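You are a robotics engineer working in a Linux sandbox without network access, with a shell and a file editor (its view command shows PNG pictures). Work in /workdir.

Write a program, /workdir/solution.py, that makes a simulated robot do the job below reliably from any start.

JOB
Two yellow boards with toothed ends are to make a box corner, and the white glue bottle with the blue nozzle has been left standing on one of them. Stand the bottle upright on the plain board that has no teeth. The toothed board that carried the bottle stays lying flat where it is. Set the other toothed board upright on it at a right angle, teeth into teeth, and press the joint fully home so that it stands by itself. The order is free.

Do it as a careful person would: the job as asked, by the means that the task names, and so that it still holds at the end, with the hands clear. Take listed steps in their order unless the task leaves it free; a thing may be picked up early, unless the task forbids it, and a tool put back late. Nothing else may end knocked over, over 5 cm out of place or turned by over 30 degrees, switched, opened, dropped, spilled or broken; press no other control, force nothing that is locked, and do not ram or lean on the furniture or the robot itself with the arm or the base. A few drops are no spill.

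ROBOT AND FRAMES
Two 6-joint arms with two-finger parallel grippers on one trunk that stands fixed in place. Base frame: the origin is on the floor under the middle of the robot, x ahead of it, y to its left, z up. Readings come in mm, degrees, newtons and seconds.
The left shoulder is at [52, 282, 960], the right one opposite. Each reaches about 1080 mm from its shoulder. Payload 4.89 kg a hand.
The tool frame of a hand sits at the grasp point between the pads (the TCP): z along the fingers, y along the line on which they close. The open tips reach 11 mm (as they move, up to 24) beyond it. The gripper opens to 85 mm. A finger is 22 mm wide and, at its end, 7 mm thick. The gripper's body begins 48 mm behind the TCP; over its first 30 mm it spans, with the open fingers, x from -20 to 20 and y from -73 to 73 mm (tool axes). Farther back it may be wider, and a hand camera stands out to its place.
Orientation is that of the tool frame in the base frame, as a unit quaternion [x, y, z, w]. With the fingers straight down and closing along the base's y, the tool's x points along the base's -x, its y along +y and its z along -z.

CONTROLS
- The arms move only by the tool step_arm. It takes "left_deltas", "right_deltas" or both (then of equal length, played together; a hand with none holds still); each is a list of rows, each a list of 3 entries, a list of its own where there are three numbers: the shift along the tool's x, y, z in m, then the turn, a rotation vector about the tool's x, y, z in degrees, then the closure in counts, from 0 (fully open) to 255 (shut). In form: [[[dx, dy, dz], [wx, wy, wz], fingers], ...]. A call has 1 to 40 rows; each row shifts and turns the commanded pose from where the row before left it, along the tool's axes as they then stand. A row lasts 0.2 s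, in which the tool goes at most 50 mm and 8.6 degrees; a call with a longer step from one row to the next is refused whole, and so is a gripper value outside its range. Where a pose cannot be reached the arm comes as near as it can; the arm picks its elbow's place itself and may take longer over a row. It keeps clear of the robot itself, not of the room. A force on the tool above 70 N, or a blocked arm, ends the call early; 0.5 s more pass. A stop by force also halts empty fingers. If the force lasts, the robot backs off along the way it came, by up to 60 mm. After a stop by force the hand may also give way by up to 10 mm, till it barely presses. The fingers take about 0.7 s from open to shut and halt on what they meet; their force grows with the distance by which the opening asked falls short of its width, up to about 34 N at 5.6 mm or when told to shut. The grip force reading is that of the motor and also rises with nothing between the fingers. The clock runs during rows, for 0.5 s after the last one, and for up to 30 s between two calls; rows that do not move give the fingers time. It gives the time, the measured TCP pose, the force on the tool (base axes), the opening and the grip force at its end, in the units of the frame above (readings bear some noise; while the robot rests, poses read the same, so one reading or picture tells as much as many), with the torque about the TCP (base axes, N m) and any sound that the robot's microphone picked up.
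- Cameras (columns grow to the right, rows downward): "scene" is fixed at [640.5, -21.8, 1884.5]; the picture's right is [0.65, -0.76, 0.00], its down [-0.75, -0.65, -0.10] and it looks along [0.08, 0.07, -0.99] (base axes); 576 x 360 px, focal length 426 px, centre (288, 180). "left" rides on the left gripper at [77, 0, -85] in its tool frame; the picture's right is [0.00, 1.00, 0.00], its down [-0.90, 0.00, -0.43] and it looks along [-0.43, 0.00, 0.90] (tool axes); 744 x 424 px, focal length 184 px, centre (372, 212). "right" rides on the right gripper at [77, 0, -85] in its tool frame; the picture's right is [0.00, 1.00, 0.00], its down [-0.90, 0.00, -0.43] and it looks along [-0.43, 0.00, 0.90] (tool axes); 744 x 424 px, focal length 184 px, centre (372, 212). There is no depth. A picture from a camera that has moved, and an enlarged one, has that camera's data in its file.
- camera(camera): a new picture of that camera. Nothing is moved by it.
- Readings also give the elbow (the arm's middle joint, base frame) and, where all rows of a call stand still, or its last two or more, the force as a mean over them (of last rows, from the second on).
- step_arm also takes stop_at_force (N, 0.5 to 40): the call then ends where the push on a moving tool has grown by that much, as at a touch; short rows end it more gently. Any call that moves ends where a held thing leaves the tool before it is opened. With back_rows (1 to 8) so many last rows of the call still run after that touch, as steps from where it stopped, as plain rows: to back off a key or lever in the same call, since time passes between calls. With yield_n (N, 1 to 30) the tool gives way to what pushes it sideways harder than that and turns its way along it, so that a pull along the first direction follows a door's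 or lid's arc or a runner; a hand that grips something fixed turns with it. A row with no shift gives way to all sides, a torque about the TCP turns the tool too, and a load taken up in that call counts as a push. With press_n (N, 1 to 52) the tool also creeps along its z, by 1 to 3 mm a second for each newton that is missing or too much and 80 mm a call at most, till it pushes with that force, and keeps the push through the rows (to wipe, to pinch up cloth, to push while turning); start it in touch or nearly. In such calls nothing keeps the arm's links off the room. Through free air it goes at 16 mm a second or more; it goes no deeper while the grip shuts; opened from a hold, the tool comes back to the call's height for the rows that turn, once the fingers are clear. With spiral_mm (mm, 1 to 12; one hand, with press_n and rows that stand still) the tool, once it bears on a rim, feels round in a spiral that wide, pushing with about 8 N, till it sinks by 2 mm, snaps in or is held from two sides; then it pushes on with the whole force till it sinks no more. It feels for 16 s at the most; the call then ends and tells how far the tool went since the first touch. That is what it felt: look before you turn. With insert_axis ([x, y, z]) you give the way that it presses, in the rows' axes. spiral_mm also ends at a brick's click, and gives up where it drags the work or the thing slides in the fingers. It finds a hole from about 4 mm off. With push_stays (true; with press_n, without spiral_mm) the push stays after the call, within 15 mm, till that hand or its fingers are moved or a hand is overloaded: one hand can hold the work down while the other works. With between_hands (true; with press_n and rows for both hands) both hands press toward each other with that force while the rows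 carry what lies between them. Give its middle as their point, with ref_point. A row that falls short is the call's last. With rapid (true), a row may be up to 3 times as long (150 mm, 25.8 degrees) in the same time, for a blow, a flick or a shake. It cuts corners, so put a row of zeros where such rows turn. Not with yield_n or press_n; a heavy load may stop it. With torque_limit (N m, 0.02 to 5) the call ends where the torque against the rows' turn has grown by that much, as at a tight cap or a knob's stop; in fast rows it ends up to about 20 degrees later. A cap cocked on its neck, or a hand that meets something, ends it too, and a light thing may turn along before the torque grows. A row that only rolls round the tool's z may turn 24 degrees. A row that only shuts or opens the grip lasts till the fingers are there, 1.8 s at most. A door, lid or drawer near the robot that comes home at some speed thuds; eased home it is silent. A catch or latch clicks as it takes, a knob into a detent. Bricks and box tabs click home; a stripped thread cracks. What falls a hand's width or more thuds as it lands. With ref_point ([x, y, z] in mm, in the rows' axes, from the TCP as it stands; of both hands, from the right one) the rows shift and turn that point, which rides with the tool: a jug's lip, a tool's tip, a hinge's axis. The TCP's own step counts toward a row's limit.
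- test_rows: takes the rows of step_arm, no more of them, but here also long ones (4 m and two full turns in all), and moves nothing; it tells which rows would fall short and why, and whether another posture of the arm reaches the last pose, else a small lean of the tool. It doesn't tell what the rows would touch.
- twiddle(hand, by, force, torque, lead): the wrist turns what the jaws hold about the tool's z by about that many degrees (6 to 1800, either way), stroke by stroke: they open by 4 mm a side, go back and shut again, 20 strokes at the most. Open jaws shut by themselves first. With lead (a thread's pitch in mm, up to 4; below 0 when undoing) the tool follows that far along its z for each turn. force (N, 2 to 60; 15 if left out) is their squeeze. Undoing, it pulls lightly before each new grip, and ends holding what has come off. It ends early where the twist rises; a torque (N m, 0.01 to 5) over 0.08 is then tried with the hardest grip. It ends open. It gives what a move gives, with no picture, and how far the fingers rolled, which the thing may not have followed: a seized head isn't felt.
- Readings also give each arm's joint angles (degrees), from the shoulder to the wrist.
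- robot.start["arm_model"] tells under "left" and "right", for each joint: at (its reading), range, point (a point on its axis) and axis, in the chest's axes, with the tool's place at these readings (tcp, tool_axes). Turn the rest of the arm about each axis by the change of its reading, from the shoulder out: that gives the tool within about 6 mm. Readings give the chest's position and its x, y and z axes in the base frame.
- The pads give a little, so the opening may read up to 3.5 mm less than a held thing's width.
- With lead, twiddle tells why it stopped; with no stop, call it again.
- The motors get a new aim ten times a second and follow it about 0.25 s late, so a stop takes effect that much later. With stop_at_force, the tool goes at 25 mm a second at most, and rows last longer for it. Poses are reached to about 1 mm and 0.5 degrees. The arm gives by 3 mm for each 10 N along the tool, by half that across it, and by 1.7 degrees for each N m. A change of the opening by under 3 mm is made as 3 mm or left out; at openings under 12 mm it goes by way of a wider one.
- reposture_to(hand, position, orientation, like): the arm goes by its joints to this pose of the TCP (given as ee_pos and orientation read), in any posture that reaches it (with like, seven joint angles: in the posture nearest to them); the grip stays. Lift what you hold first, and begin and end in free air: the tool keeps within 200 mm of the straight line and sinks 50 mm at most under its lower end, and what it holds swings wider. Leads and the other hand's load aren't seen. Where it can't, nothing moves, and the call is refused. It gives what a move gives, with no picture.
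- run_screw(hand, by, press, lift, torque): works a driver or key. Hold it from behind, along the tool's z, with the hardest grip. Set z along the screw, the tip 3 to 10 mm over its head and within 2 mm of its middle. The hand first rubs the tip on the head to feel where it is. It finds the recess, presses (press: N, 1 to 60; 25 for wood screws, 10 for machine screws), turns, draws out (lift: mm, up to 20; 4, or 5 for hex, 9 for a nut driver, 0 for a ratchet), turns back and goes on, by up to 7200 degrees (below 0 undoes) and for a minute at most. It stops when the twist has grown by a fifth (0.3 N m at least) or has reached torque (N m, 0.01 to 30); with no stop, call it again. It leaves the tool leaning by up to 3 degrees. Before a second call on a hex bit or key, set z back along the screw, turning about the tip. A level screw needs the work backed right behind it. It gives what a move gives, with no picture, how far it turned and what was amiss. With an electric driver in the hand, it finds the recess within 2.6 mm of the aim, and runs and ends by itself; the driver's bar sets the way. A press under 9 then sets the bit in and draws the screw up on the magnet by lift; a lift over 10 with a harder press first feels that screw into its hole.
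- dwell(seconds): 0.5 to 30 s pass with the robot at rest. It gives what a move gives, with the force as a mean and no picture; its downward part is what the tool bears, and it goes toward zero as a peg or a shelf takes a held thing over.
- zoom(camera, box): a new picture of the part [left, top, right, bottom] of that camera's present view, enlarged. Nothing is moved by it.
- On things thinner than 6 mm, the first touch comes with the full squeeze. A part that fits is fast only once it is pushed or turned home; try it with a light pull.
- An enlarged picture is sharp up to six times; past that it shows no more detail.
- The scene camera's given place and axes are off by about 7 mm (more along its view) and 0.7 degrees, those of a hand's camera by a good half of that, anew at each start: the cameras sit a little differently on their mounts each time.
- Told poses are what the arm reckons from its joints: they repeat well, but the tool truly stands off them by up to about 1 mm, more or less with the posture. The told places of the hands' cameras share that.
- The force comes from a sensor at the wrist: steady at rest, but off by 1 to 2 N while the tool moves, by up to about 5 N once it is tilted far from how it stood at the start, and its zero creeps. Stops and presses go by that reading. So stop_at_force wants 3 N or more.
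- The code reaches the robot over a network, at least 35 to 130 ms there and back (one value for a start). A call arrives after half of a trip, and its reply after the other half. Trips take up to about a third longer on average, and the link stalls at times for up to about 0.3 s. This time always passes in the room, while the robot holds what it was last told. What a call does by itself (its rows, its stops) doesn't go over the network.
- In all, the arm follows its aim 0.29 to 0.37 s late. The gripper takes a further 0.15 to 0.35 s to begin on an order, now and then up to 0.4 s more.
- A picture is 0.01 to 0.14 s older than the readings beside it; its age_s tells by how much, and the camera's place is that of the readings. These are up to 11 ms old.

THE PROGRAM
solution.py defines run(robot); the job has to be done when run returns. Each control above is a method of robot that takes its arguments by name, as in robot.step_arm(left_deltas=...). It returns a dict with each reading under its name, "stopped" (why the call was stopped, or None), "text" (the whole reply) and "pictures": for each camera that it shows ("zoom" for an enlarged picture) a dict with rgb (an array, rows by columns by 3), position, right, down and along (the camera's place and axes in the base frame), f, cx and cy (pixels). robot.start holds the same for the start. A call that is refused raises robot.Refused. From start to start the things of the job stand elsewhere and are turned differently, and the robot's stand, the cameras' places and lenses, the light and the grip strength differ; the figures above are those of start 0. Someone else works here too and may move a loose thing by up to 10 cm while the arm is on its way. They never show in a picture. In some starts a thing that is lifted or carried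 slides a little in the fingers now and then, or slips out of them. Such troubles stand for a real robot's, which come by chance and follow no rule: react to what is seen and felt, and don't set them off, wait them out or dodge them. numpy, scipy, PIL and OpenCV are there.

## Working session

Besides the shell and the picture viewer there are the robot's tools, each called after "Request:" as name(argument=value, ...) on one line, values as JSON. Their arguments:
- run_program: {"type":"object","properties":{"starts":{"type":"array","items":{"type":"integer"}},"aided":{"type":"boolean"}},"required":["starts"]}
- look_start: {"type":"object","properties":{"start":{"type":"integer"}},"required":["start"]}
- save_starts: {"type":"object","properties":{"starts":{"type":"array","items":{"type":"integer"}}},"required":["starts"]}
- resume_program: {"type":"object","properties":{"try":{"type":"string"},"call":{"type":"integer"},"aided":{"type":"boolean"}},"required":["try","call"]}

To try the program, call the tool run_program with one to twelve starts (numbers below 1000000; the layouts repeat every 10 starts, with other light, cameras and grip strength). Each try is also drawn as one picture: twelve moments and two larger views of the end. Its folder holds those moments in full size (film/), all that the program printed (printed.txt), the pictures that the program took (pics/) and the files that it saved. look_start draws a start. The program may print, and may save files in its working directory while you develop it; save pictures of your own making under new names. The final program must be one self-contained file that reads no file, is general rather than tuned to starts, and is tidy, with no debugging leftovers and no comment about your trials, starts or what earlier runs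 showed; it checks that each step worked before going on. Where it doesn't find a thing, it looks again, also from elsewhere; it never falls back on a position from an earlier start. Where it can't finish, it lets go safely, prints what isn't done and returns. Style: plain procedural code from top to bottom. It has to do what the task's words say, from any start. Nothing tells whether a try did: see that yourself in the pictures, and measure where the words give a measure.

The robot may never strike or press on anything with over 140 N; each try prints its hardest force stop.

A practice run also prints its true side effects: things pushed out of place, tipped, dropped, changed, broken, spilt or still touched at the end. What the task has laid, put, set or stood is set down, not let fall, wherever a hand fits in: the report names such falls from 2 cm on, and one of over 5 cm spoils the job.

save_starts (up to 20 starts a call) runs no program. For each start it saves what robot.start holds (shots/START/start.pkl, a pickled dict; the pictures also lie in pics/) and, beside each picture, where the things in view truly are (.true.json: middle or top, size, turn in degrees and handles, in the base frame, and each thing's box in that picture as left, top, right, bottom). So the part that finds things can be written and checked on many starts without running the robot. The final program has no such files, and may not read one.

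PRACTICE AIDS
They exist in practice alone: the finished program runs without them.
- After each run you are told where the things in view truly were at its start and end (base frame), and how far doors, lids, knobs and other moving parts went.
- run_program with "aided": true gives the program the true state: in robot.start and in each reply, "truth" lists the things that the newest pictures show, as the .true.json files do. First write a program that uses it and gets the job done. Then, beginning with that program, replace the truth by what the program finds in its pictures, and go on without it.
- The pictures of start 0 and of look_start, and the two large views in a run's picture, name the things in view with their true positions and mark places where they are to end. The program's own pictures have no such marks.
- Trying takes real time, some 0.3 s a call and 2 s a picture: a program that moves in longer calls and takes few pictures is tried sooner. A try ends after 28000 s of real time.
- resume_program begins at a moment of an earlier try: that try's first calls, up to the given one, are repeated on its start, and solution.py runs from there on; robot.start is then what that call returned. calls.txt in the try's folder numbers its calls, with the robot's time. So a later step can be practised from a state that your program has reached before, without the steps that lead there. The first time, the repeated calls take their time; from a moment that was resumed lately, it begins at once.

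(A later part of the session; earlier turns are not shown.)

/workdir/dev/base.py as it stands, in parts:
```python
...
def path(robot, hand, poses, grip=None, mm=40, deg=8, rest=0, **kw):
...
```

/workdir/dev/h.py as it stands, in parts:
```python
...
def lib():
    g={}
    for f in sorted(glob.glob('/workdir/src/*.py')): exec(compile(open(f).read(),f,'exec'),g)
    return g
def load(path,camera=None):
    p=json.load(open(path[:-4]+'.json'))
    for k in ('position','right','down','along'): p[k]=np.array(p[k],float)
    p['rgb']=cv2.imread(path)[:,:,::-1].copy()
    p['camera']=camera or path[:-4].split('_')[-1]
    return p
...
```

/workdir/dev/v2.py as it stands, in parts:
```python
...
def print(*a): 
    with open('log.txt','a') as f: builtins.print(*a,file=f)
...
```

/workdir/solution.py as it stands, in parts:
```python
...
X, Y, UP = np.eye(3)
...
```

Request:
run_program(starts=[400,401,402,403,404,405,406,407,408,409,410,411])

```text
start 400: the program ran to its end; ended at 144 s after 114 calls; force stops 0; side effects: none; picture: runs/056_start400/film.png
truly, at the start (base frame, mm): glue bottle middle [710.0, 30.0, 976.0], turned -90.0 degrees; uncut blank middle [760.0, 303.0, 879.0], turned 12.0 degrees; yellow pine side board middle [697.0, -10.0, 879.0], turned -90.0 degrees
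truly, at the end (base frame, mm): glue bottle middle [759.0, 304.0, 976.0], turned -71.0 degrees; uncut blank middle [760.0, 303.0, 879.0], turned 12.0 degrees; yellow pine side board middle [698.0, -10.0, 879.0], turned -90.0 degrees; yellow pine end board middle [698.0, -103.0, 973.0], turned -90.0 degrees

start 401: the program ran to its end; ended at 149 s after 114 calls; force stops 0; side effects: none; picture: runs/056_start401/film.png
truly, at the start (base frame, mm): glue bottle middle [710.0, -20.0, 976.0], turned -90.0 degrees; uncut blank middle [798.0, 259.0, 879.0], turned 178.0 degrees; yellow pine side board middle [697.0, -60.0, 879.0], turned -90.0 degrees
truly, at the end (base frame, mm): glue bottle middle [798.0, 259.0, 976.0], turned -74.0 degrees; uncut blank middle [798.0, 259.0, 879.0], turned 178.0 degrees; yellow pine side board middle [697.0, -60.0, 879.0], turned -90.0 degrees; yellow pine end board middle [698.0, -153.0, 973.0], turned -90.0 degrees

start 402: the program ran to its end; ended at 209 s after 161 calls; force stops 0; side effects: none; picture: runs/056_start402/film.png
truly, at the start (base frame, mm): glue bottle middle [760.0, 30.0, 976.0], turned -90.0 degrees; uncut blank middle [809.0, 482.0, 879.0], turned -72.0 degrees; yellow pine side board middle [747.0, -10.0, 879.0], turned -90.0 degrees
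truly, at the end (base frame, mm): glue bottle middle [809.0, 484.0, 976.0], turned -66.0 degrees; uncut blank middle [809.0, 482.0, 879.0], turned -72.0 degrees; yellow pine side board middle [747.0, -10.0, 879.0], turned -90.0 degrees; yellow pine end board middle [747.0, -103.0, 973.0], turned -90.0 degrees

start 403: the program ran to its end; ended at 172 s after 145 calls; force stops 0; side effects: none; picture: runs/056_start403/film.png
truly, at the start (base frame, mm): glue bottle middle [710.0, 30.0, 976.0], turned -90.0 degrees; uncut blank middle [762.0, 277.0, 879.0], turned -152.0 degrees; yellow pine side board middle [697.0, -10.0, 879.0], turned -90.0 degrees
truly, at the end (base frame, mm): glue bottle middle [760.0, 278.0, 976.0], turned -72.0 degrees; uncut blank middle [762.0, 277.0, 879.0], turned -152.0 degrees; yellow pine side board middle [698.0, -10.0, 879.0], turned -90.0 degrees; yellow pine end board middle [698.0, -103.0, 973.0], turned -90.0 degrees

start 404: the program ran to its end; ended at 159 s after 132 calls; force stops 0; side effects: none; picture: runs/056_start404/film.png
truly, at the start (base frame, mm): glue bottle middle [660.0, -20.0, 976.0], turned -90.0 degrees; uncut blank middle [744.0, 406.0, 879.0], turned -60.0 degrees; yellow pine side board middle [647.0, -60.0, 879.0], turned -90.0 degrees; yellow pine end board middle [815.0, -283.0, 879.0], turned 90.0 degrees
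truly, at the end (base frame, mm): glue bottle middle [742.0, 410.0, 976.0], turned -62.0 degrees; uncut blank middle [744.0, 406.0, 879.0], turned -60.0 degrees; yellow pine side board middle [647.0, -60.0, 879.0], turned -90.0 degrees; yellow pine end board middle [647.0, -153.0, 973.0], turned -90.0 degrees

start 405: the program ran to its end; ended at 139 s after 114 calls; force stops 0; side effects: none; picture: runs/056_start405/film.png
truly, at the start (base frame, mm): glue bottle middle [710.0, -20.0, 976.0], turned -90.0 degrees; uncut blank middle [745.0, 256.0, 879.0], turned 89.0 degrees; yellow pine side board middle [697.0, -60.0, 879.0], turned -90.0 degrees
truly, at the end (base frame, mm): glue bottle middle [742.0, 259.0, 976.0], turned -74.0 degrees; uncut blank middle [745.0, 256.0, 879.0], turned 89.0 degrees; yellow pine side board middle [698.0, -60.0, 879.0], turned -90.0 degrees; yellow pine end board middle [698.0, -153.0, 973.0], turned -90.0 degrees

start 406: the program ran to its end; ended at 151 s after 117 calls; force stops 0; side effects: none; picture: runs/056_start406/film.png
truly, at the start (base frame, mm): glue bottle middle [760.0, 80.0, 976.0], turned -90.0 degrees; uncut blank middle [863.0, 329.0, 879.0], turned 109.0 degrees; yellow pine side board middle [747.0, 40.0, 879.0], turned -90.0 degrees
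truly, at the end (base frame, mm): glue bottle middle [863.0, 326.0, 976.0], turned -64.0 degrees; uncut blank middle [863.0, 329.0, 879.0], turned 109.0 degrees; yellow pine side board middle [748.0, 41.0, 879.0], turned -90.0 degrees; yellow pine end board middle [748.0, -52.0, 973.0], turned -90.0 degrees

start 407: the program ran to its end; ended at 155 s after 118 calls; force stops 0; side effects: none; picture: runs/056_start407/film.png
truly, at the start (base frame, mm): glue bottle middle [710.0, 30.0, 976.0], turned -90.0 degrees; uncut blank middle [854.0, 377.0, 879.0], turned 51.0 degrees; yellow pine side board middle [697.0, -10.0, 879.0], turned -90.0 degrees; yellow pine end board middle [865.0, -233.0, 879.0], turned 90.0 degrees
truly, at the end (base frame, mm): glue bottle middle [854.0, 378.0, 976.0], turned -65.0 degrees; uncut blank middle [854.0, 377.0, 879.0], turned 51.0 degrees; yellow pine side board middle [698.0, -10.0, 879.0], turned -90.0 degrees; yellow pine end board middle [698.0, -103.0, 973.0], turned -90.0 degrees

start 408: the program ran to its end; ended at 145 s after 114 calls; force stops 0; side effects: none; picture: runs/056_start408/film.png
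truly, at the start (base frame, mm): glue bottle middle [760.0, 80.0, 976.0], turned -90.0 degrees; uncut blank middle [822.0, 318.0, 879.0], turned 52.0 degrees; yellow pine side board middle [747.0, 40.0, 879.0], turned -90.0 degrees; yellow pine end board middle [915.0, -183.0, 879.0], turned 90.0 degrees
truly, at the end (base frame, mm): glue bottle middle [825.0, 320.0, 976.0], turned -66.0 degrees; uncut blank middle [822.0, 318.0, 879.0], turned 52.0 degrees; yellow pine side board middle [747.0, 40.0, 879.0], turned -90.0 degrees; yellow pine end board middle [747.0, -53.0, 973.0], turned -90.0 degrees

start 409: the program ran to its end; ended at 145 s after 114 calls; force stops 0; side effects: none; picture: runs/056_start409/film.png
truly, at the start (base frame, mm): glue bottle middle [710.0, 30.0, 976.0], turned -90.0 degrees; uncut blank middle [761.0, 308.0, 879.0], turned -148.0 degrees; yellow pine side board middle [697.0, -10.0, 879.0], turned -90.0 degrees; yellow pine end board middle [865.0, -233.0, 879.0], turned 90.0 degrees
truly, at the end (base frame, mm): glue bottle middle [759.0, 307.0, 976.0], turned -70.0 degrees; uncut blank middle [761.0, 308.0, 879.0], turned -148.0 degrees; yellow pine side board middle [698.0, -9.0, 879.0], turned -90.0 degrees; yellow pine end board middle [698.0, -103.0, 973.0], turned -90.0 degrees

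start 410: the program ran to its end; ended at 151 s after 121 calls; force stops 0; side effects: none; picture: runs/056_start410/film.png
truly, at the start (base frame, mm): glue bottle middle [710.0, 30.0, 976.0], turned -90.0 degrees; uncut blank middle [760.0, 303.0, 879.0], turned 12.0 degrees; yellow pine side board middle [697.0, -10.0, 879.0], turned -90.0 degrees
truly, at the end (base frame, mm): glue bottle middle [763.0, 302.0, 976.0], turned -71.0 degrees; uncut blank middle [760.0, 303.0, 879.0], turned 12.0 degrees; yellow pine side board middle [697.0, -10.0, 879.0], turned -90.0 degrees; yellow pine end board middle [697.0, -103.0, 973.0], turned -90.0 degrees

start 411: the program ran to its end; ended at 180 s after 144 calls; force stops 0; side effects: none; picture: runs/056_start411/film.png
truly, at the start (base frame, mm): glue bottle middle [710.0, -20.0, 976.0], turned -90.0 degrees; uncut blank middle [798.0, 259.0, 879.0], turned 178.0 degrees; yellow pine side board middle [697.0, -60.0, 879.0], turned -90.0 degrees; yellow pine end board middle [865.0, -283.0, 879.0], turned 90.0 degrees
truly, at the end (base frame, mm): glue bottle middle [795.0, 272.0, 976.0], turned -74.0 degrees; uncut blank middle [798.0, 259.0, 879.0], turned 178.0 degrees; yellow pine side board middle [698.0, -60.0, 879.0], turned -90.0 degrees; yellow pine end board middle [698.0, -153.0, 973.0], turned -90.0 degrees
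```

Request:
run_program(starts=[91532,91533,91534,91535,91536,91537,91538,91539,91540,91541,91542,91543])

```text
start 91532: the program ran to its end; ended at 204 s after 158 calls; force stops 0; side effects: none; picture: runs/057_start91532/film.png
truly, at the start (base frame, mm): glue bottle middle [760.0, 30.0, 976.0], turned -90.0 degrees; uncut blank middle [809.0, 482.0, 879.0], turned -72.0 degrees; yellow pine side board middle [747.0, -10.0, 879.0], turned -90.0 degrees
truly, at the end (base frame, mm): glue bottle middle [806.0, 488.0, 976.0], turned -61.0 degrees; uncut blank middle [809.0, 482.0, 879.0], turned -72.0 degrees; yellow pine side board middle [748.0, -10.0, 879.0], turned -90.0 degrees; yellow pine end board middle [748.0, -103.0, 973.0], turned -90.0 degrees

start 91533: the program ran to its end; ended at 141 s after 114 calls; force stops 0; side effects: none; picture: runs/057_start91533/film.png
truly, at the start (base frame, mm): glue bottle middle [710.0, 30.0, 976.0], turned -90.0 degrees; uncut blank middle [762.0, 277.0, 879.0], turned -152.0 degrees; yellow pine side board middle [697.0, -10.0, 879.0], turned -90.0 degrees; yellow pine end board middle [865.0, -233.0, 879.0], turned 90.0 degrees
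truly, at the end (base frame, mm): glue bottle middle [761.0, 275.0, 976.0], turned -73.0 degrees; uncut blank middle [762.0, 277.0, 879.0], turned -152.0 degrees; yellow pine side board middle [698.0, -10.0, 879.0], turned -90.0 degrees; yellow pine end board middle [698.0, -103.0, 973.0], turned -90.0 degrees

start 91534: the program ran to its end; ended at 169 s after 128 calls; force stops 0; side effects: none; picture: runs/057_start91534/film.png
truly, at the start (base frame, mm): glue bottle middle [660.0, -20.0, 976.0], turned -90.0 degrees; uncut blank middle [744.0, 406.0, 879.0], turned -59.0 degrees; yellow pine side board middle [647.0, -60.0, 879.0], turned -90.0 degrees; yellow pine end board middle [815.0, -283.0, 879.0], turned 90.0 degrees
truly, at the end (base frame, mm): glue bottle middle [747.0, 408.0, 976.0], turned -62.0 degrees; uncut blank middle [744.0, 406.0, 879.0], turned -59.0 degrees; yellow pine side board middle [647.0, -60.0, 879.0], turned -90.0 degrees; yellow pine end board middle [647.0, -153.0, 973.0], turned -90.0 degrees

start 91535: the program ran to its end; ended at 173 s after 134 calls; force stops 0; side effects: none; picture: runs/057_start91535/film.png
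truly, at the start (base frame, mm): glue bottle middle [710.0, -20.0, 976.0], turned -90.0 degrees; uncut blank middle [745.0, 256.0, 879.0], turned 89.0 degrees; yellow pine side board middle [697.0, -60.0, 879.0], turned -90.0 degrees
truly, at the end (base frame, mm): glue bottle middle [742.0, 252.0, 976.0], turned -74.0 degrees; uncut blank middle [745.0, 256.0, 879.0], turned 89.0 degrees; yellow pine side board middle [698.0, -60.0, 879.0], turned -90.0 degrees; yellow pine end board middle [698.0, -153.0, 973.0], turned -90.0 degrees

start 91536: the program ran to its end; ended at 150 s after 120 calls; force stops 0; side effects: none; picture: runs/057_start91536/film.png
truly, at the start (base frame, mm): glue bottle middle [760.0, 80.0, 976.0], turned -90.0 degrees; uncut blank middle [863.0, 329.0, 879.0], turned 109.0 degrees; yellow pine side board middle [747.0, 40.0, 879.0], turned -90.0 degrees
truly, at the end (base frame, mm): glue bottle middle [859.0, 335.0, 976.0], turned -65.0 degrees; uncut blank middle [863.0, 329.0, 879.0], turned 109.0 degrees; yellow pine side board middle [747.0, 40.0, 879.0], turned -90.0 degrees; yellow pine end board middle [747.0, -53.0, 973.0], turned -90.0 degrees

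start 91537: the program ran to its end; ended at 164 s after 132 calls; force stops 0; side effects: none; picture: runs/057_start91537/film.png
truly, at the start (base frame, mm): glue bottle middle [710.0, 30.0, 976.0], turned -90.0 degrees; uncut blank middle [854.0, 377.0, 879.0], turned 51.0 degrees; yellow pine side board middle [697.0, -10.0, 879.0], turned -90.0 degrees; yellow pine end board middle [865.0, -233.0, 879.0], turned 90.0 degrees
truly, at the end (base frame, mm): glue bottle middle [854.0, 376.0, 976.0], turned -65.0 degrees; uncut blank middle [854.0, 377.0, 879.0], turned 51.0 degrees; yellow pine side board middle [697.0, -10.0, 879.0], turned -90.0 degrees; yellow pine end board middle [697.0, -103.0, 973.0], turned -90.0 degrees

start 91538: the program ran to its end; ended at 148 s after 116 calls; force stops 0; side effects: none; picture: runs/057_start91538/film.png
truly, at the start (base frame, mm): glue bottle middle [760.0, 80.0, 976.0], turned -90.0 degrees; uncut blank middle [822.0, 318.0, 879.0], turned 52.0 degrees; yellow pine side board middle [747.0, 40.0, 879.0], turned -90.0 degrees
truly, at the end (base frame, mm): glue bottle middle [823.0, 320.0, 976.0], turned -70.0 degrees; uncut blank middle [822.0, 318.0, 879.0], turned 52.0 degrees; yellow pine side board middle [748.0, 40.0, 879.0], turned -90.0 degrees; yellow pine end board middle [748.0, -53.0, 973.0], turned -90.0 degrees

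start 91539: the program ran to its end; ended at 215 s after 178 calls; force stops 0; side effects: none; picture: runs/057_start91539/film.png
truly, at the start (base frame, mm): glue bottle middle [710.0, 30.0, 976.0], turned -90.0 degrees; uncut blank middle [761.0, 308.0, 879.0], turned -148.0 degrees; yellow pine side board middle [697.0, -10.0, 879.0], turned -90.0 degrees
truly, at the end (base frame, mm): glue bottle middle [760.0, 314.0, 976.0], turned -71.0 degrees; uncut blank middle [761.0, 308.0, 879.0], turned -148.0 degrees; yellow pine side board middle [698.0, -10.0, 879.0], turned -90.0 degrees; yellow pine end board middle [698.0, -103.0, 973.0], turned -90.0 degrees

start 91540: the program ran to its end; ended at 147 s after 114 calls; force stops 0; side effects: none; picture: runs/057_start91540/film.png
truly, at the start (base frame, mm): glue bottle middle [710.0, 30.0, 976.0], turned -90.0 degrees; uncut blank middle [760.0, 303.0, 879.0], turned 12.0 degrees; yellow pine side board middle [697.0, -10.0, 879.0], turned -90.0 degrees
truly, at the end (base frame, mm): glue bottle middle [755.0, 312.0, 976.0], turned -70.0 degrees; uncut blank middle [760.0, 303.0, 879.0], turned 12.0 degrees; yellow pine side board middle [697.0, -10.0, 879.0], turned -90.0 degrees; yellow pine end board middle [697.0, -103.0, 973.0], turned -90.0 degrees

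start 91541: the program ran to its end; ended at 148 s after 120 calls; force stops 0; side effects: none; picture: runs/057_start91541/film.png
truly, at the start (base frame, mm): glue bottle middle [710.0, -20.0, 976.0], turned -90.0 degrees; uncut blank middle [798.0, 259.0, 879.0], turned 178.0 degrees; yellow pine side board middle [697.0, -60.0, 879.0], turned -90.0 degrees; yellow pine end board middle [865.0, -283.0, 879.0], turned 90.0 degrees
truly, at the end (base frame, mm): glue bottle middle [800.0, 258.0, 976.0], turned -73.0 degrees; uncut blank middle [798.0, 259.0, 879.0], turned 178.0 degrees; yellow pine side board middle [697.0, -54.0, 879.0], turned -90.0 degrees; yellow pine end board middle [698.0, -147.0, 973.0], turned -90.0 degrees

start 91542: the program ran to its end; ended at 156 s after 130 calls; force stops 0; side effects: none; picture: runs/057_start91542/film.png
truly, at the start (base frame, mm): glue bottle middle [760.0, 30.0, 976.0], turned -90.0 degrees; uncut blank middle [809.0, 482.0, 879.0], turned -72.0 degrees; yellow pine side board middle [747.0, -10.0, 879.0], turned -90.0 degrees; yellow pine end board middle [915.0, -233.0, 879.0], turned 90.0 degrees
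truly, at the end (base frame, mm): glue bottle middle [805.0, 483.0, 976.0], turned -58.0 degrees; uncut blank middle [809.0, 482.0, 879.0], turned -72.0 degrees; yellow pine side board middle [748.0, -10.0, 879.0], turned -90.0 degrees; yellow pine end board middle [748.0, -103.0, 973.0], turned -90.0 degrees

start 91543: the program ran to its end; ended at 145 s after 114 calls; force stops 0; side effects: none; picture: runs/057_start91543/film.png
truly, at the start (base frame, mm): glue bottle middle [710.0, 30.0, 976.0], turned -90.0 degrees; uncut blank middle [762.0, 277.0, 879.0], turned -152.0 degrees; yellow pine side board middle [697.0, -10.0, 879.0], turned -90.0 degrees; yellow pine end board middle [865.0, -233.0, 879.0], turned 90.0 degrees
truly, at the end (base frame, mm): glue bottle middle [760.0, 276.0, 976.0], turned -73.0 degrees; uncut blank middle [762.0, 277.0, 879.0], turned -152.0 degrees; yellow pine side board middle [698.0, -10.0, 879.0], turned -90.0 degrees; yellow pine end board middle [698.0, -103.0, 973.0], turned -90.0 degrees
```

```bash
cd /workdir && md5sum solution.py runs/056_start400/solution.py runs/057_start91543/solution.py; cat runs/05[67]_*/printed.txt | wc -c; ls runs/057_start91539 runs/057_start91539/film; head -5 runs/057_start91539/calls.txt
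cat > dev/final_slides.py <<'E'
import sys; sys.path.insert(0,'dev')
from h import *
g=lib(); UP=g['UP']
for d in sorted(glob.glob('runs/056_*')+glob.glob('runs/057_*')):
    seq=[]
    for f in sorted(glob.glob(d+'/pics/*_left.png'))[1:]:
        pic=load(f)
        # tool pose from the camera's place on the hand
        C=np.column_stack([pic['right'],pic['down'],pic['along']])
        L=np.array([[0,1,0],[-0.9,0,-0.43],[-0.43,0,0.9]]).T; L=L/np.linalg.norm(L,axis=0)
        R=C@L.T; p=pic['position']-R@[77,0,-85]
        tilt=np.degrees(np.arccos(-R[2,2]))
        if not(55<tilt<90 and p[2]<1000): continue
        def pose_of(n):
            A=g['turn'](n[3]*R[:,1])@g['frame'](UP,R[:,2]); return p+A@n[:3],A
        gr=np.array([6,0,-55,0.]); best=(9,None)
        for o in g['blue_patches'](pic):
            if np.linalg.norm(g['cap_by_size'](pic,o)-(p+73*UP))<90:
                n,m=g['fit_blue']([(pic,o)],pose_of,gr+[1,0,-10,0],[7,5,20,25],[gr,gr+[0,0,-30,0]])
                if m<best[0]: best=(m,n)
        if best[1] is not None and best[0]<1 and best[1][0]<35: seq.append(int(round(-best[1][2])))
    jumps=[b-a for a,b in zip(seq,seq[1:]) if b-a>=4]
    print(d[5:],'bottle slides (mm):',jumps,' grip heights',seq,flush=True)
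E
python3 dev/final_slides.py | cut -c1-210
python3 - <<'E'
import cv2,glob,numpy as np
ims=[]
for d in sorted(glob.glob('/workdir/runs/057_*')):
    im=cv2.imread(d+'/film.png')[600:1000,0:640]
    im=cv2.resize(im,(480,300)); cv2.putText(im,d.split('_')[-1],(4,16),0,0.55,(0,0,255),2); ims.append(im)
cv2.imwrite('/workdir/m.png',np.vstack([np.hstack(ims[i:i+3]) for i in range(0,12,3)]))
E
```

```text
be4e04b2fcb8f0c0633197f301a0e061  solution.py
be4e04b2fcb8f0c0633197f301a0e061  runs/056_start400/solution.py
be4e04b2fcb8f0c0633197f301a0e061  runs/057_start91543/solution.py
0
runs/057_start91539:
calls.txt
film
film.png
pics
printed.txt
solution.py

runs/057_start91539/film:
00_0s.png
01_19s.png
02_33s.png
03_54s.png
04_66s.png
05_88s.png
06_101s.png
07_123s.png
08_138s.png
09_168s.png
10_189s.png
11_215s.png
1 1.7 s step_arm
2 3.6 s step_arm
3 3.6 s camera
4 4.5 s zoom
5 5.0 s zoom
056_start400 bottle slides (mm): []  grip heights [55, 55, 55, 55, 55, 55, 55, 55, 55, 55, 55, 55, 55]
056_start401 bottle slides (mm): []  grip heights [58, 56, 56, 56, 56, 56, 56, 56, 56, 56, 56, 56, 57]
056_start402 bottle slides (mm): [30]  grip heights [59, 60, 60, 60, 60, 60, 60, 60, 90, 82, 60, 59, 59, 59, 60, 60, 60, 60, 60, 60, 60, 60]
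056_start403 bottle slides (mm): []  grip heights [56, 56, 56, 56, 56, 56, 57, 57, 57, 57, 57, 57]
056_start404 bottle slides (mm): []  grip heights [57, 59, 58, 59, 58, 59, 59, 59, 59, 59, 59, 59, 59, 59, 59, 59, 59]
056_start405 bottle slides (mm): [4]  grip heights [54, 49, 49, 49, 49, 49, 49, 49, 53, 53, 53, 54, 54, 54]
056_start406 bottle slides (mm): []  grip heights [56, 58, 57, 57, 57, 57, 58, 58, 58, 58, 58, 58]
056_start407 bottle slides (mm): []  grip heights [54, 54, 53, 53, 53, 53, 53, 54, 54, 54, 54, 54, 54, 54, 54, 54]
056_start408 bottle slides (mm): []  grip heights [56, 55, 56, 56, 56, 56, 56, 56, 56, 56, 56, 56]
056_start409 bottle slides (mm): []  grip heights [56, 52, 52, 52, 52, 52, 52, 52, 52, 52, 52, 52, 52]
056_start410 bottle slides (mm): [6]  grip heights [59, 56, 56, 56, 56, 56, 56, 56, 56, 56, 62, 62, 62]
056_start411 bottle slides (mm): [14, 5, 6, 4]  grip heights [54, 52, 52, 66, 65, 65, 70, 70, 70, 55, 52, 52, 52, 58, 58, 59, 59, 59, 59, 59, 59, 63]
057_start91532 bottle slides (mm): [4, 32]  grip heights [56, 54, 54, 54, 54, 54, 58, 58, 59, 91, 57, 54, 54, 54, 54, 54, 54, 54, 54, 54, 54, 55]
057_start91533 bottle slides (mm): []  grip heights [61, 52, 52, 52, 52, 52, 52, 52, 52, 52, 52, 52]
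057_start91534 bottle slides (mm): [6]  grip heights [56, 62, 62, 62, 62, 62, 62, 62, 63, 62, 63, 63, 63, 63, 63, 63, 63]
057_start91535 bottle slides (mm): []  grip heights [49, 49, 49, 49, 49, 49, 49, 49, 49, 49, 49, 49]
057_start91536 bottle slides (mm): []  grip heights [56, 58, 58, 58, 58, 58, 58, 58, 58, 58, 58, 58, 58]
057_start91537 bottle slides (mm): []  grip heights [55, 56, 56, 56, 56, 56, 56, 56, 56, 56, 56, 56, 56, 56, 56]
057_start91538 bottle slides (mm): []  grip heights [55, 52, 52, 52, 52, 52, 52, 52, 52, 52, 52, 52]
057_start91539 bottle slides (mm): [13, 13, 12, 12]  grip heights [56, 54, 54, 54, 67, 67, 80, 80, 80, 57, 54, 54, 66, 66, 78, 77, 77, 57, 54, 54, 54, 54, 54, 54, 54, 54, 54, 54, 54, 57]
057_start91540 bottle slides (mm): [5]  grip heights [53, 49, 49, 49, 52, 52, 57, 57, 60, 62, 62, 62, 62]
057_start91541 bottle slides (mm): []  grip heights [55, 56, 56, 56, 56, 56, 56, 56, 56, 56, 56, 56, 56]
057_start91542 bottle slides (mm): []  grip heights [54, 53, 53, 53, 53, 53, 53, 53, 53, 53, 53, 53, 53, 53, 53, 54, 54, 54]
057_start91543 bottle slides (mm): []  grip heights [56, 54, 54, 54, 54, 54, 54, 54, 54, 54, 54, 54]
```

View /workdir/m.png

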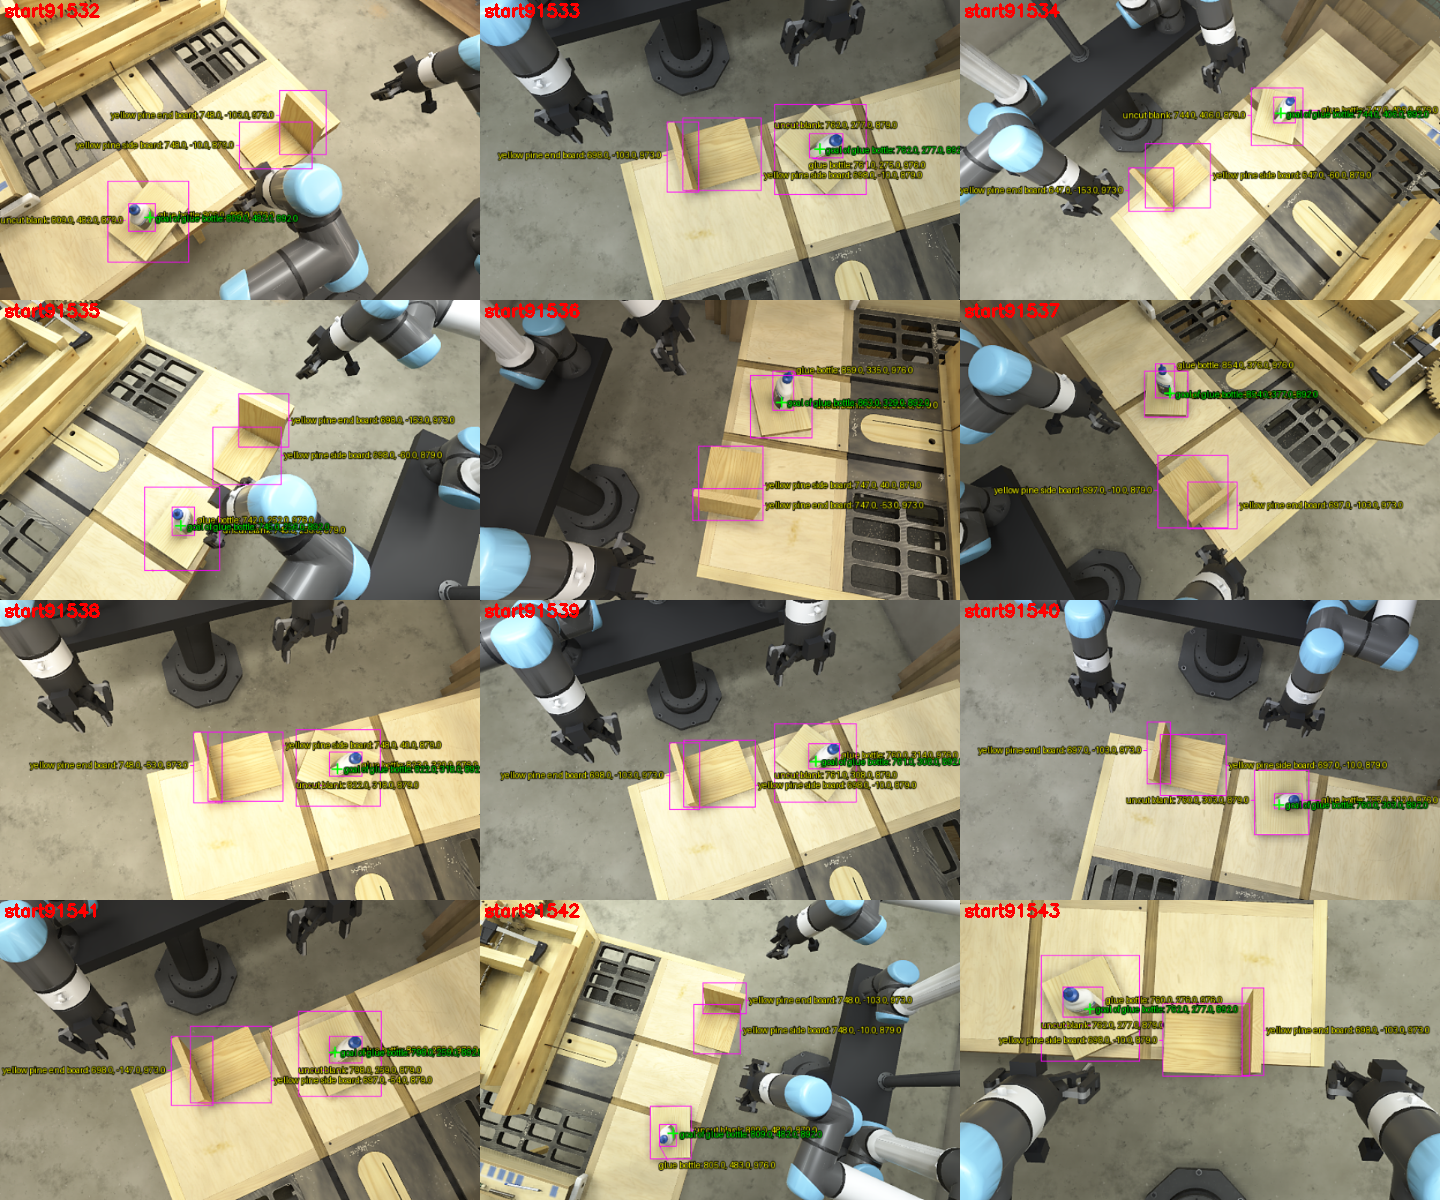

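View /workdir/runs/057_start91539/film.png

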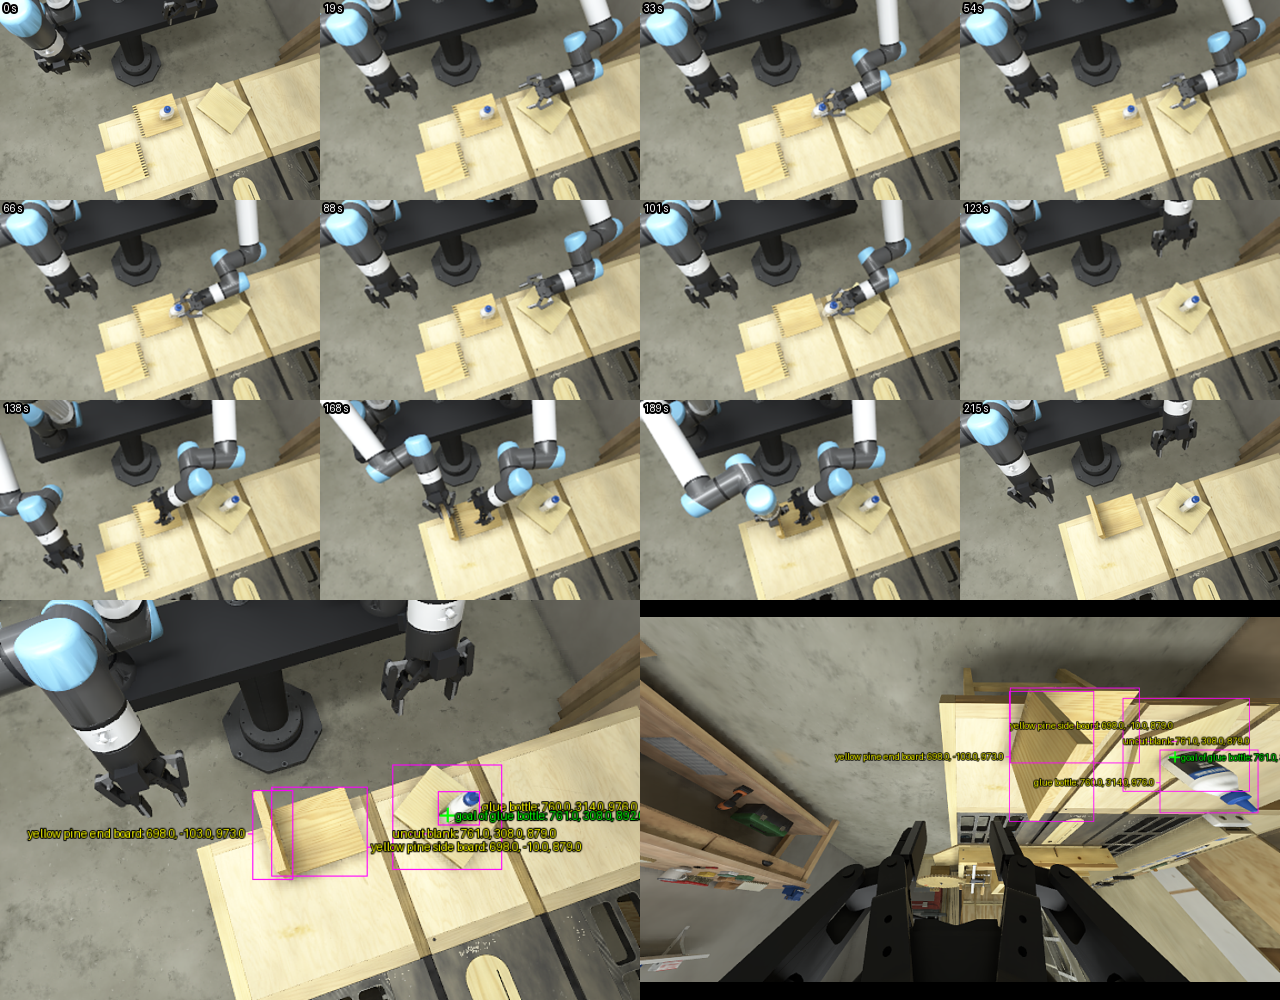

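```bash
cd /workdir && python3 - <<'E'
import cv2,glob,json,numpy as np
rows=[]
for d in ['057_start91541','056_start403','057_start91535']:
    fs=[f for f in sorted(glob.glob('runs/%s/pics/*_zoom.png'%d)) if (lambda j: j['position'][2]<1160 and j['position'][1]<230 and j['along'][1]<-0.5)(json.load(open(f[:-4]+'.json'))) and int(f.split('/')[-1][:3])>60]
    print(d,[f.split('/')[-1][:3] for f in fs])
    pick=[fs[int(round(k))] for k in np.linspace(1,len(fs)-1,8)]
    ims=[]
    for f in pick:
        im=cv2.resize(cv2.imread(f),(400,228)); cv2.putText(im,d[9:]+' '+f.split('/')[-1][:3],(4,16),0,0.55,(0,0,255),2); ims.append(im)
    rows+=[np.hstack(ims[:4]),np.hstack(ims[4:])]
cv2.imwrite('m.png',np.vstack(rows))
E
md5sum solution.py
```

```text
057_start91541 ['072', '084', '088', '091', '093', '095', '099', '103', '105', '107', '110', '112', '114', '117', '119', '121', '123', '126', '133']
056_start403 ['070', '082', '086', '088', '090', '093', '096', '100', '102', '106', '109', '110', '113', '116', '120', '121', '123', '126', '130', '131', '133', '135', '138', '140', '142', '145', '147', '149', '151', '154', '161']
057_start91535 ['071', '085', '098', '110', '114', '116', '118', '121', '124', '128', '130', '132', '134', '137', '139', '141', '149']
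be4e04b2fcb8f0c0633197f301a0e061  solution.py
```

View /workdir/m.png

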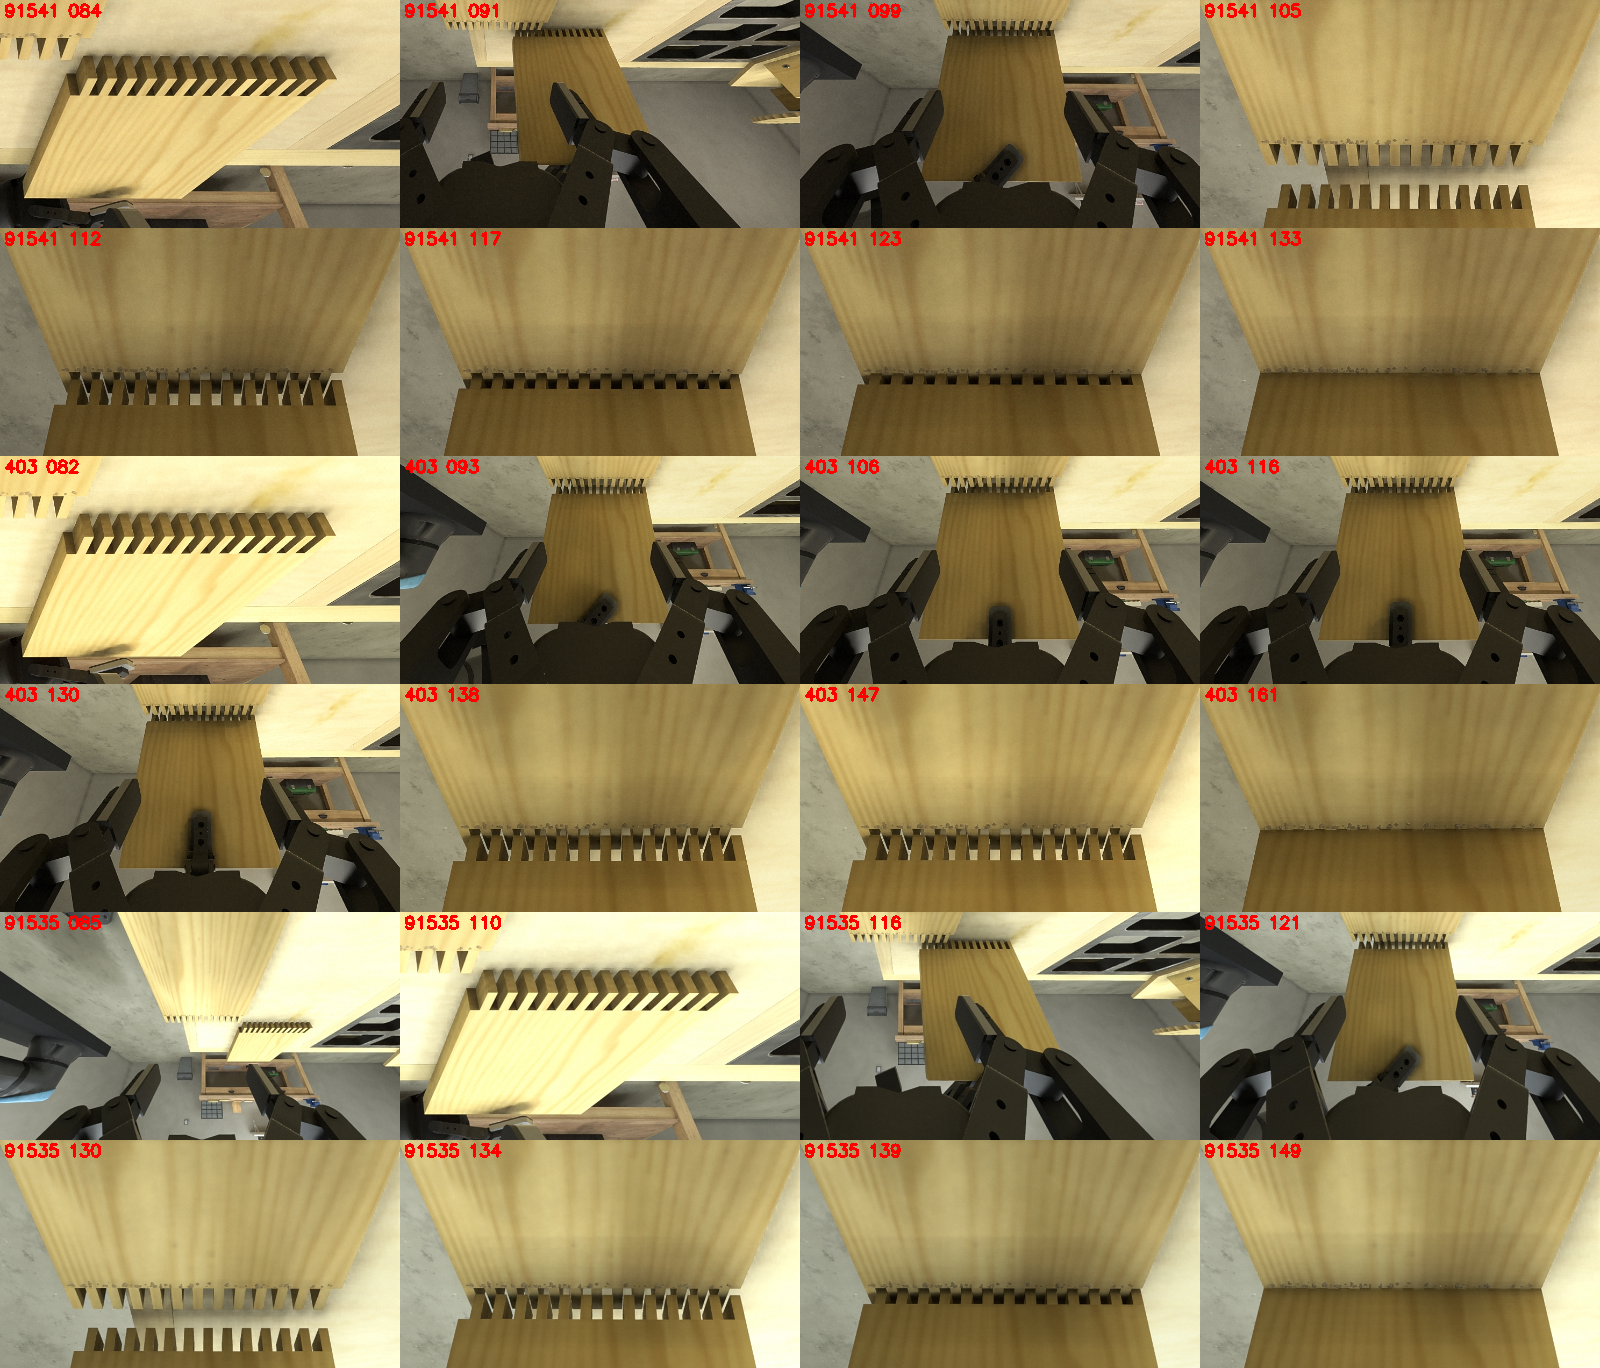

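```bash
cd /workdir && sed -n '52,100p' runs/057_start91535/calls.txt | tr '\n' ';'; echo; python3 - <<'E'
import cv2,glob,json,numpy as np
fs=[f for f in sorted(glob.glob('runs/057_start91535/pics/*.png')) if 68<int(f.split('/')[-1][:3])<112]
ims=[]
for f in fs:
    j=json.load(open(f[:-4]+'.json')); print(f.split('/')[-1],j['position'],np.round(j['along'],2))
    im=cv2.resize(cv2.imread(f),(400,228)); cv2.putText(im,f.split('/')[-1],(4,16),0,0.55,(0,0,255),2); ims.append(im)
while len(ims)%4: ims.append(np.zeros_like(ims[0]))
cv2.imwrite('m.png',np.vstack([np.hstack(ims[i:i+4]) for i in range(0,len(ims),4)]))
E
```

```text
52 48.7 s step_arm;53 53.3 s step_arm;54 53.4 s zoom;55 53.7 s camera;56 53.8 s zoom;57 54.9 s step_arm;58 54.9 s zoom;59 58.7 s step_arm;60 58.8 s zoom;61 61.4 s step_arm;62 61.5 s zoom;63 64.9 s step_arm;64 65.0 s zoom;65 66.0 s step_arm;66 68.3 s step_arm;67 71.3 s step_arm;68 72.4 s step_arm;69 72.5 s zoom;70 75.2 s step_arm;71 75.2 s zoom;72 77.9 s step_arm;73 77.9 s zoom;74 81.4 s step_arm;75 81.5 s zoom;76 82.5 s step_arm;77 84.8 s step_arm;78 87.8 s step_arm;79 88.9 s step_arm;80 89.0 s zoom;81 91.7 s step_arm;82 91.8 s zoom;83 94.4 s step_arm;84 94.5 s zoom;85 98.0 s step_arm;86 98.1 s zoom;87 101.7 s step_arm;88 101.8 s zoom;89 106.3 s step_arm;90 106.4 s zoom;91 112.5 s step_arm;92 115.2 s step_arm;93 115.3 s zoom;94 117.0 s step_arm;95 121.7 s step_arm;96 121.7 s zoom;97 123.9 s step_arm;98 123.9 s zoom;99 126.0 s step_arm;100 126.1 s zoom;
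069_zoom.png [698.2, 129.9, 1244.8] [-0.   -0.87 -0.5 ]
071_zoom.png [699.1, 38.6, 1055.2] [-0.   -0.87 -0.49]
074_zoom.png [799.0, -374.8, 1105.0] [ 0.37  0.4  -0.83]
080_zoom.png [514.9, -250.3, 1244.5] [ 0.77  0.   -0.64]
082_zoom.png [696.5, 129.9, 1245.5] [ 0.01 -0.87 -0.49]
085_zoom.png [697.6, 37.9, 1055.8] [ 0.   -0.87 -0.5 ]
087_zoom.png [799.2, -374.7, 1103.6] [ 0.37  0.41 -0.83]
093_zoom.png [513.7, -250.8, 1243.8] [ 0.77  0.   -0.64]
096_zoom.png [697.7, 131.2, 1245.6] [ 0.   -0.87 -0.49]
098_zoom.png [698.8, 37.7, 1055.9] [-0.   -0.87 -0.49]
101_zoom.png [800.2, -374.4, 1104.5] [ 0.36  0.4  -0.84]
103_zoom.png [689.1, -432.0, 1050.6] [ 0.94 -0.   -0.33]
106_zoom.png [728.5, -447.3, 996.9] [0.94 0.33 0.  ]
110_zoom.png [698.8, 38.0, 1056.0] [-0.   -0.87 -0.49]
```

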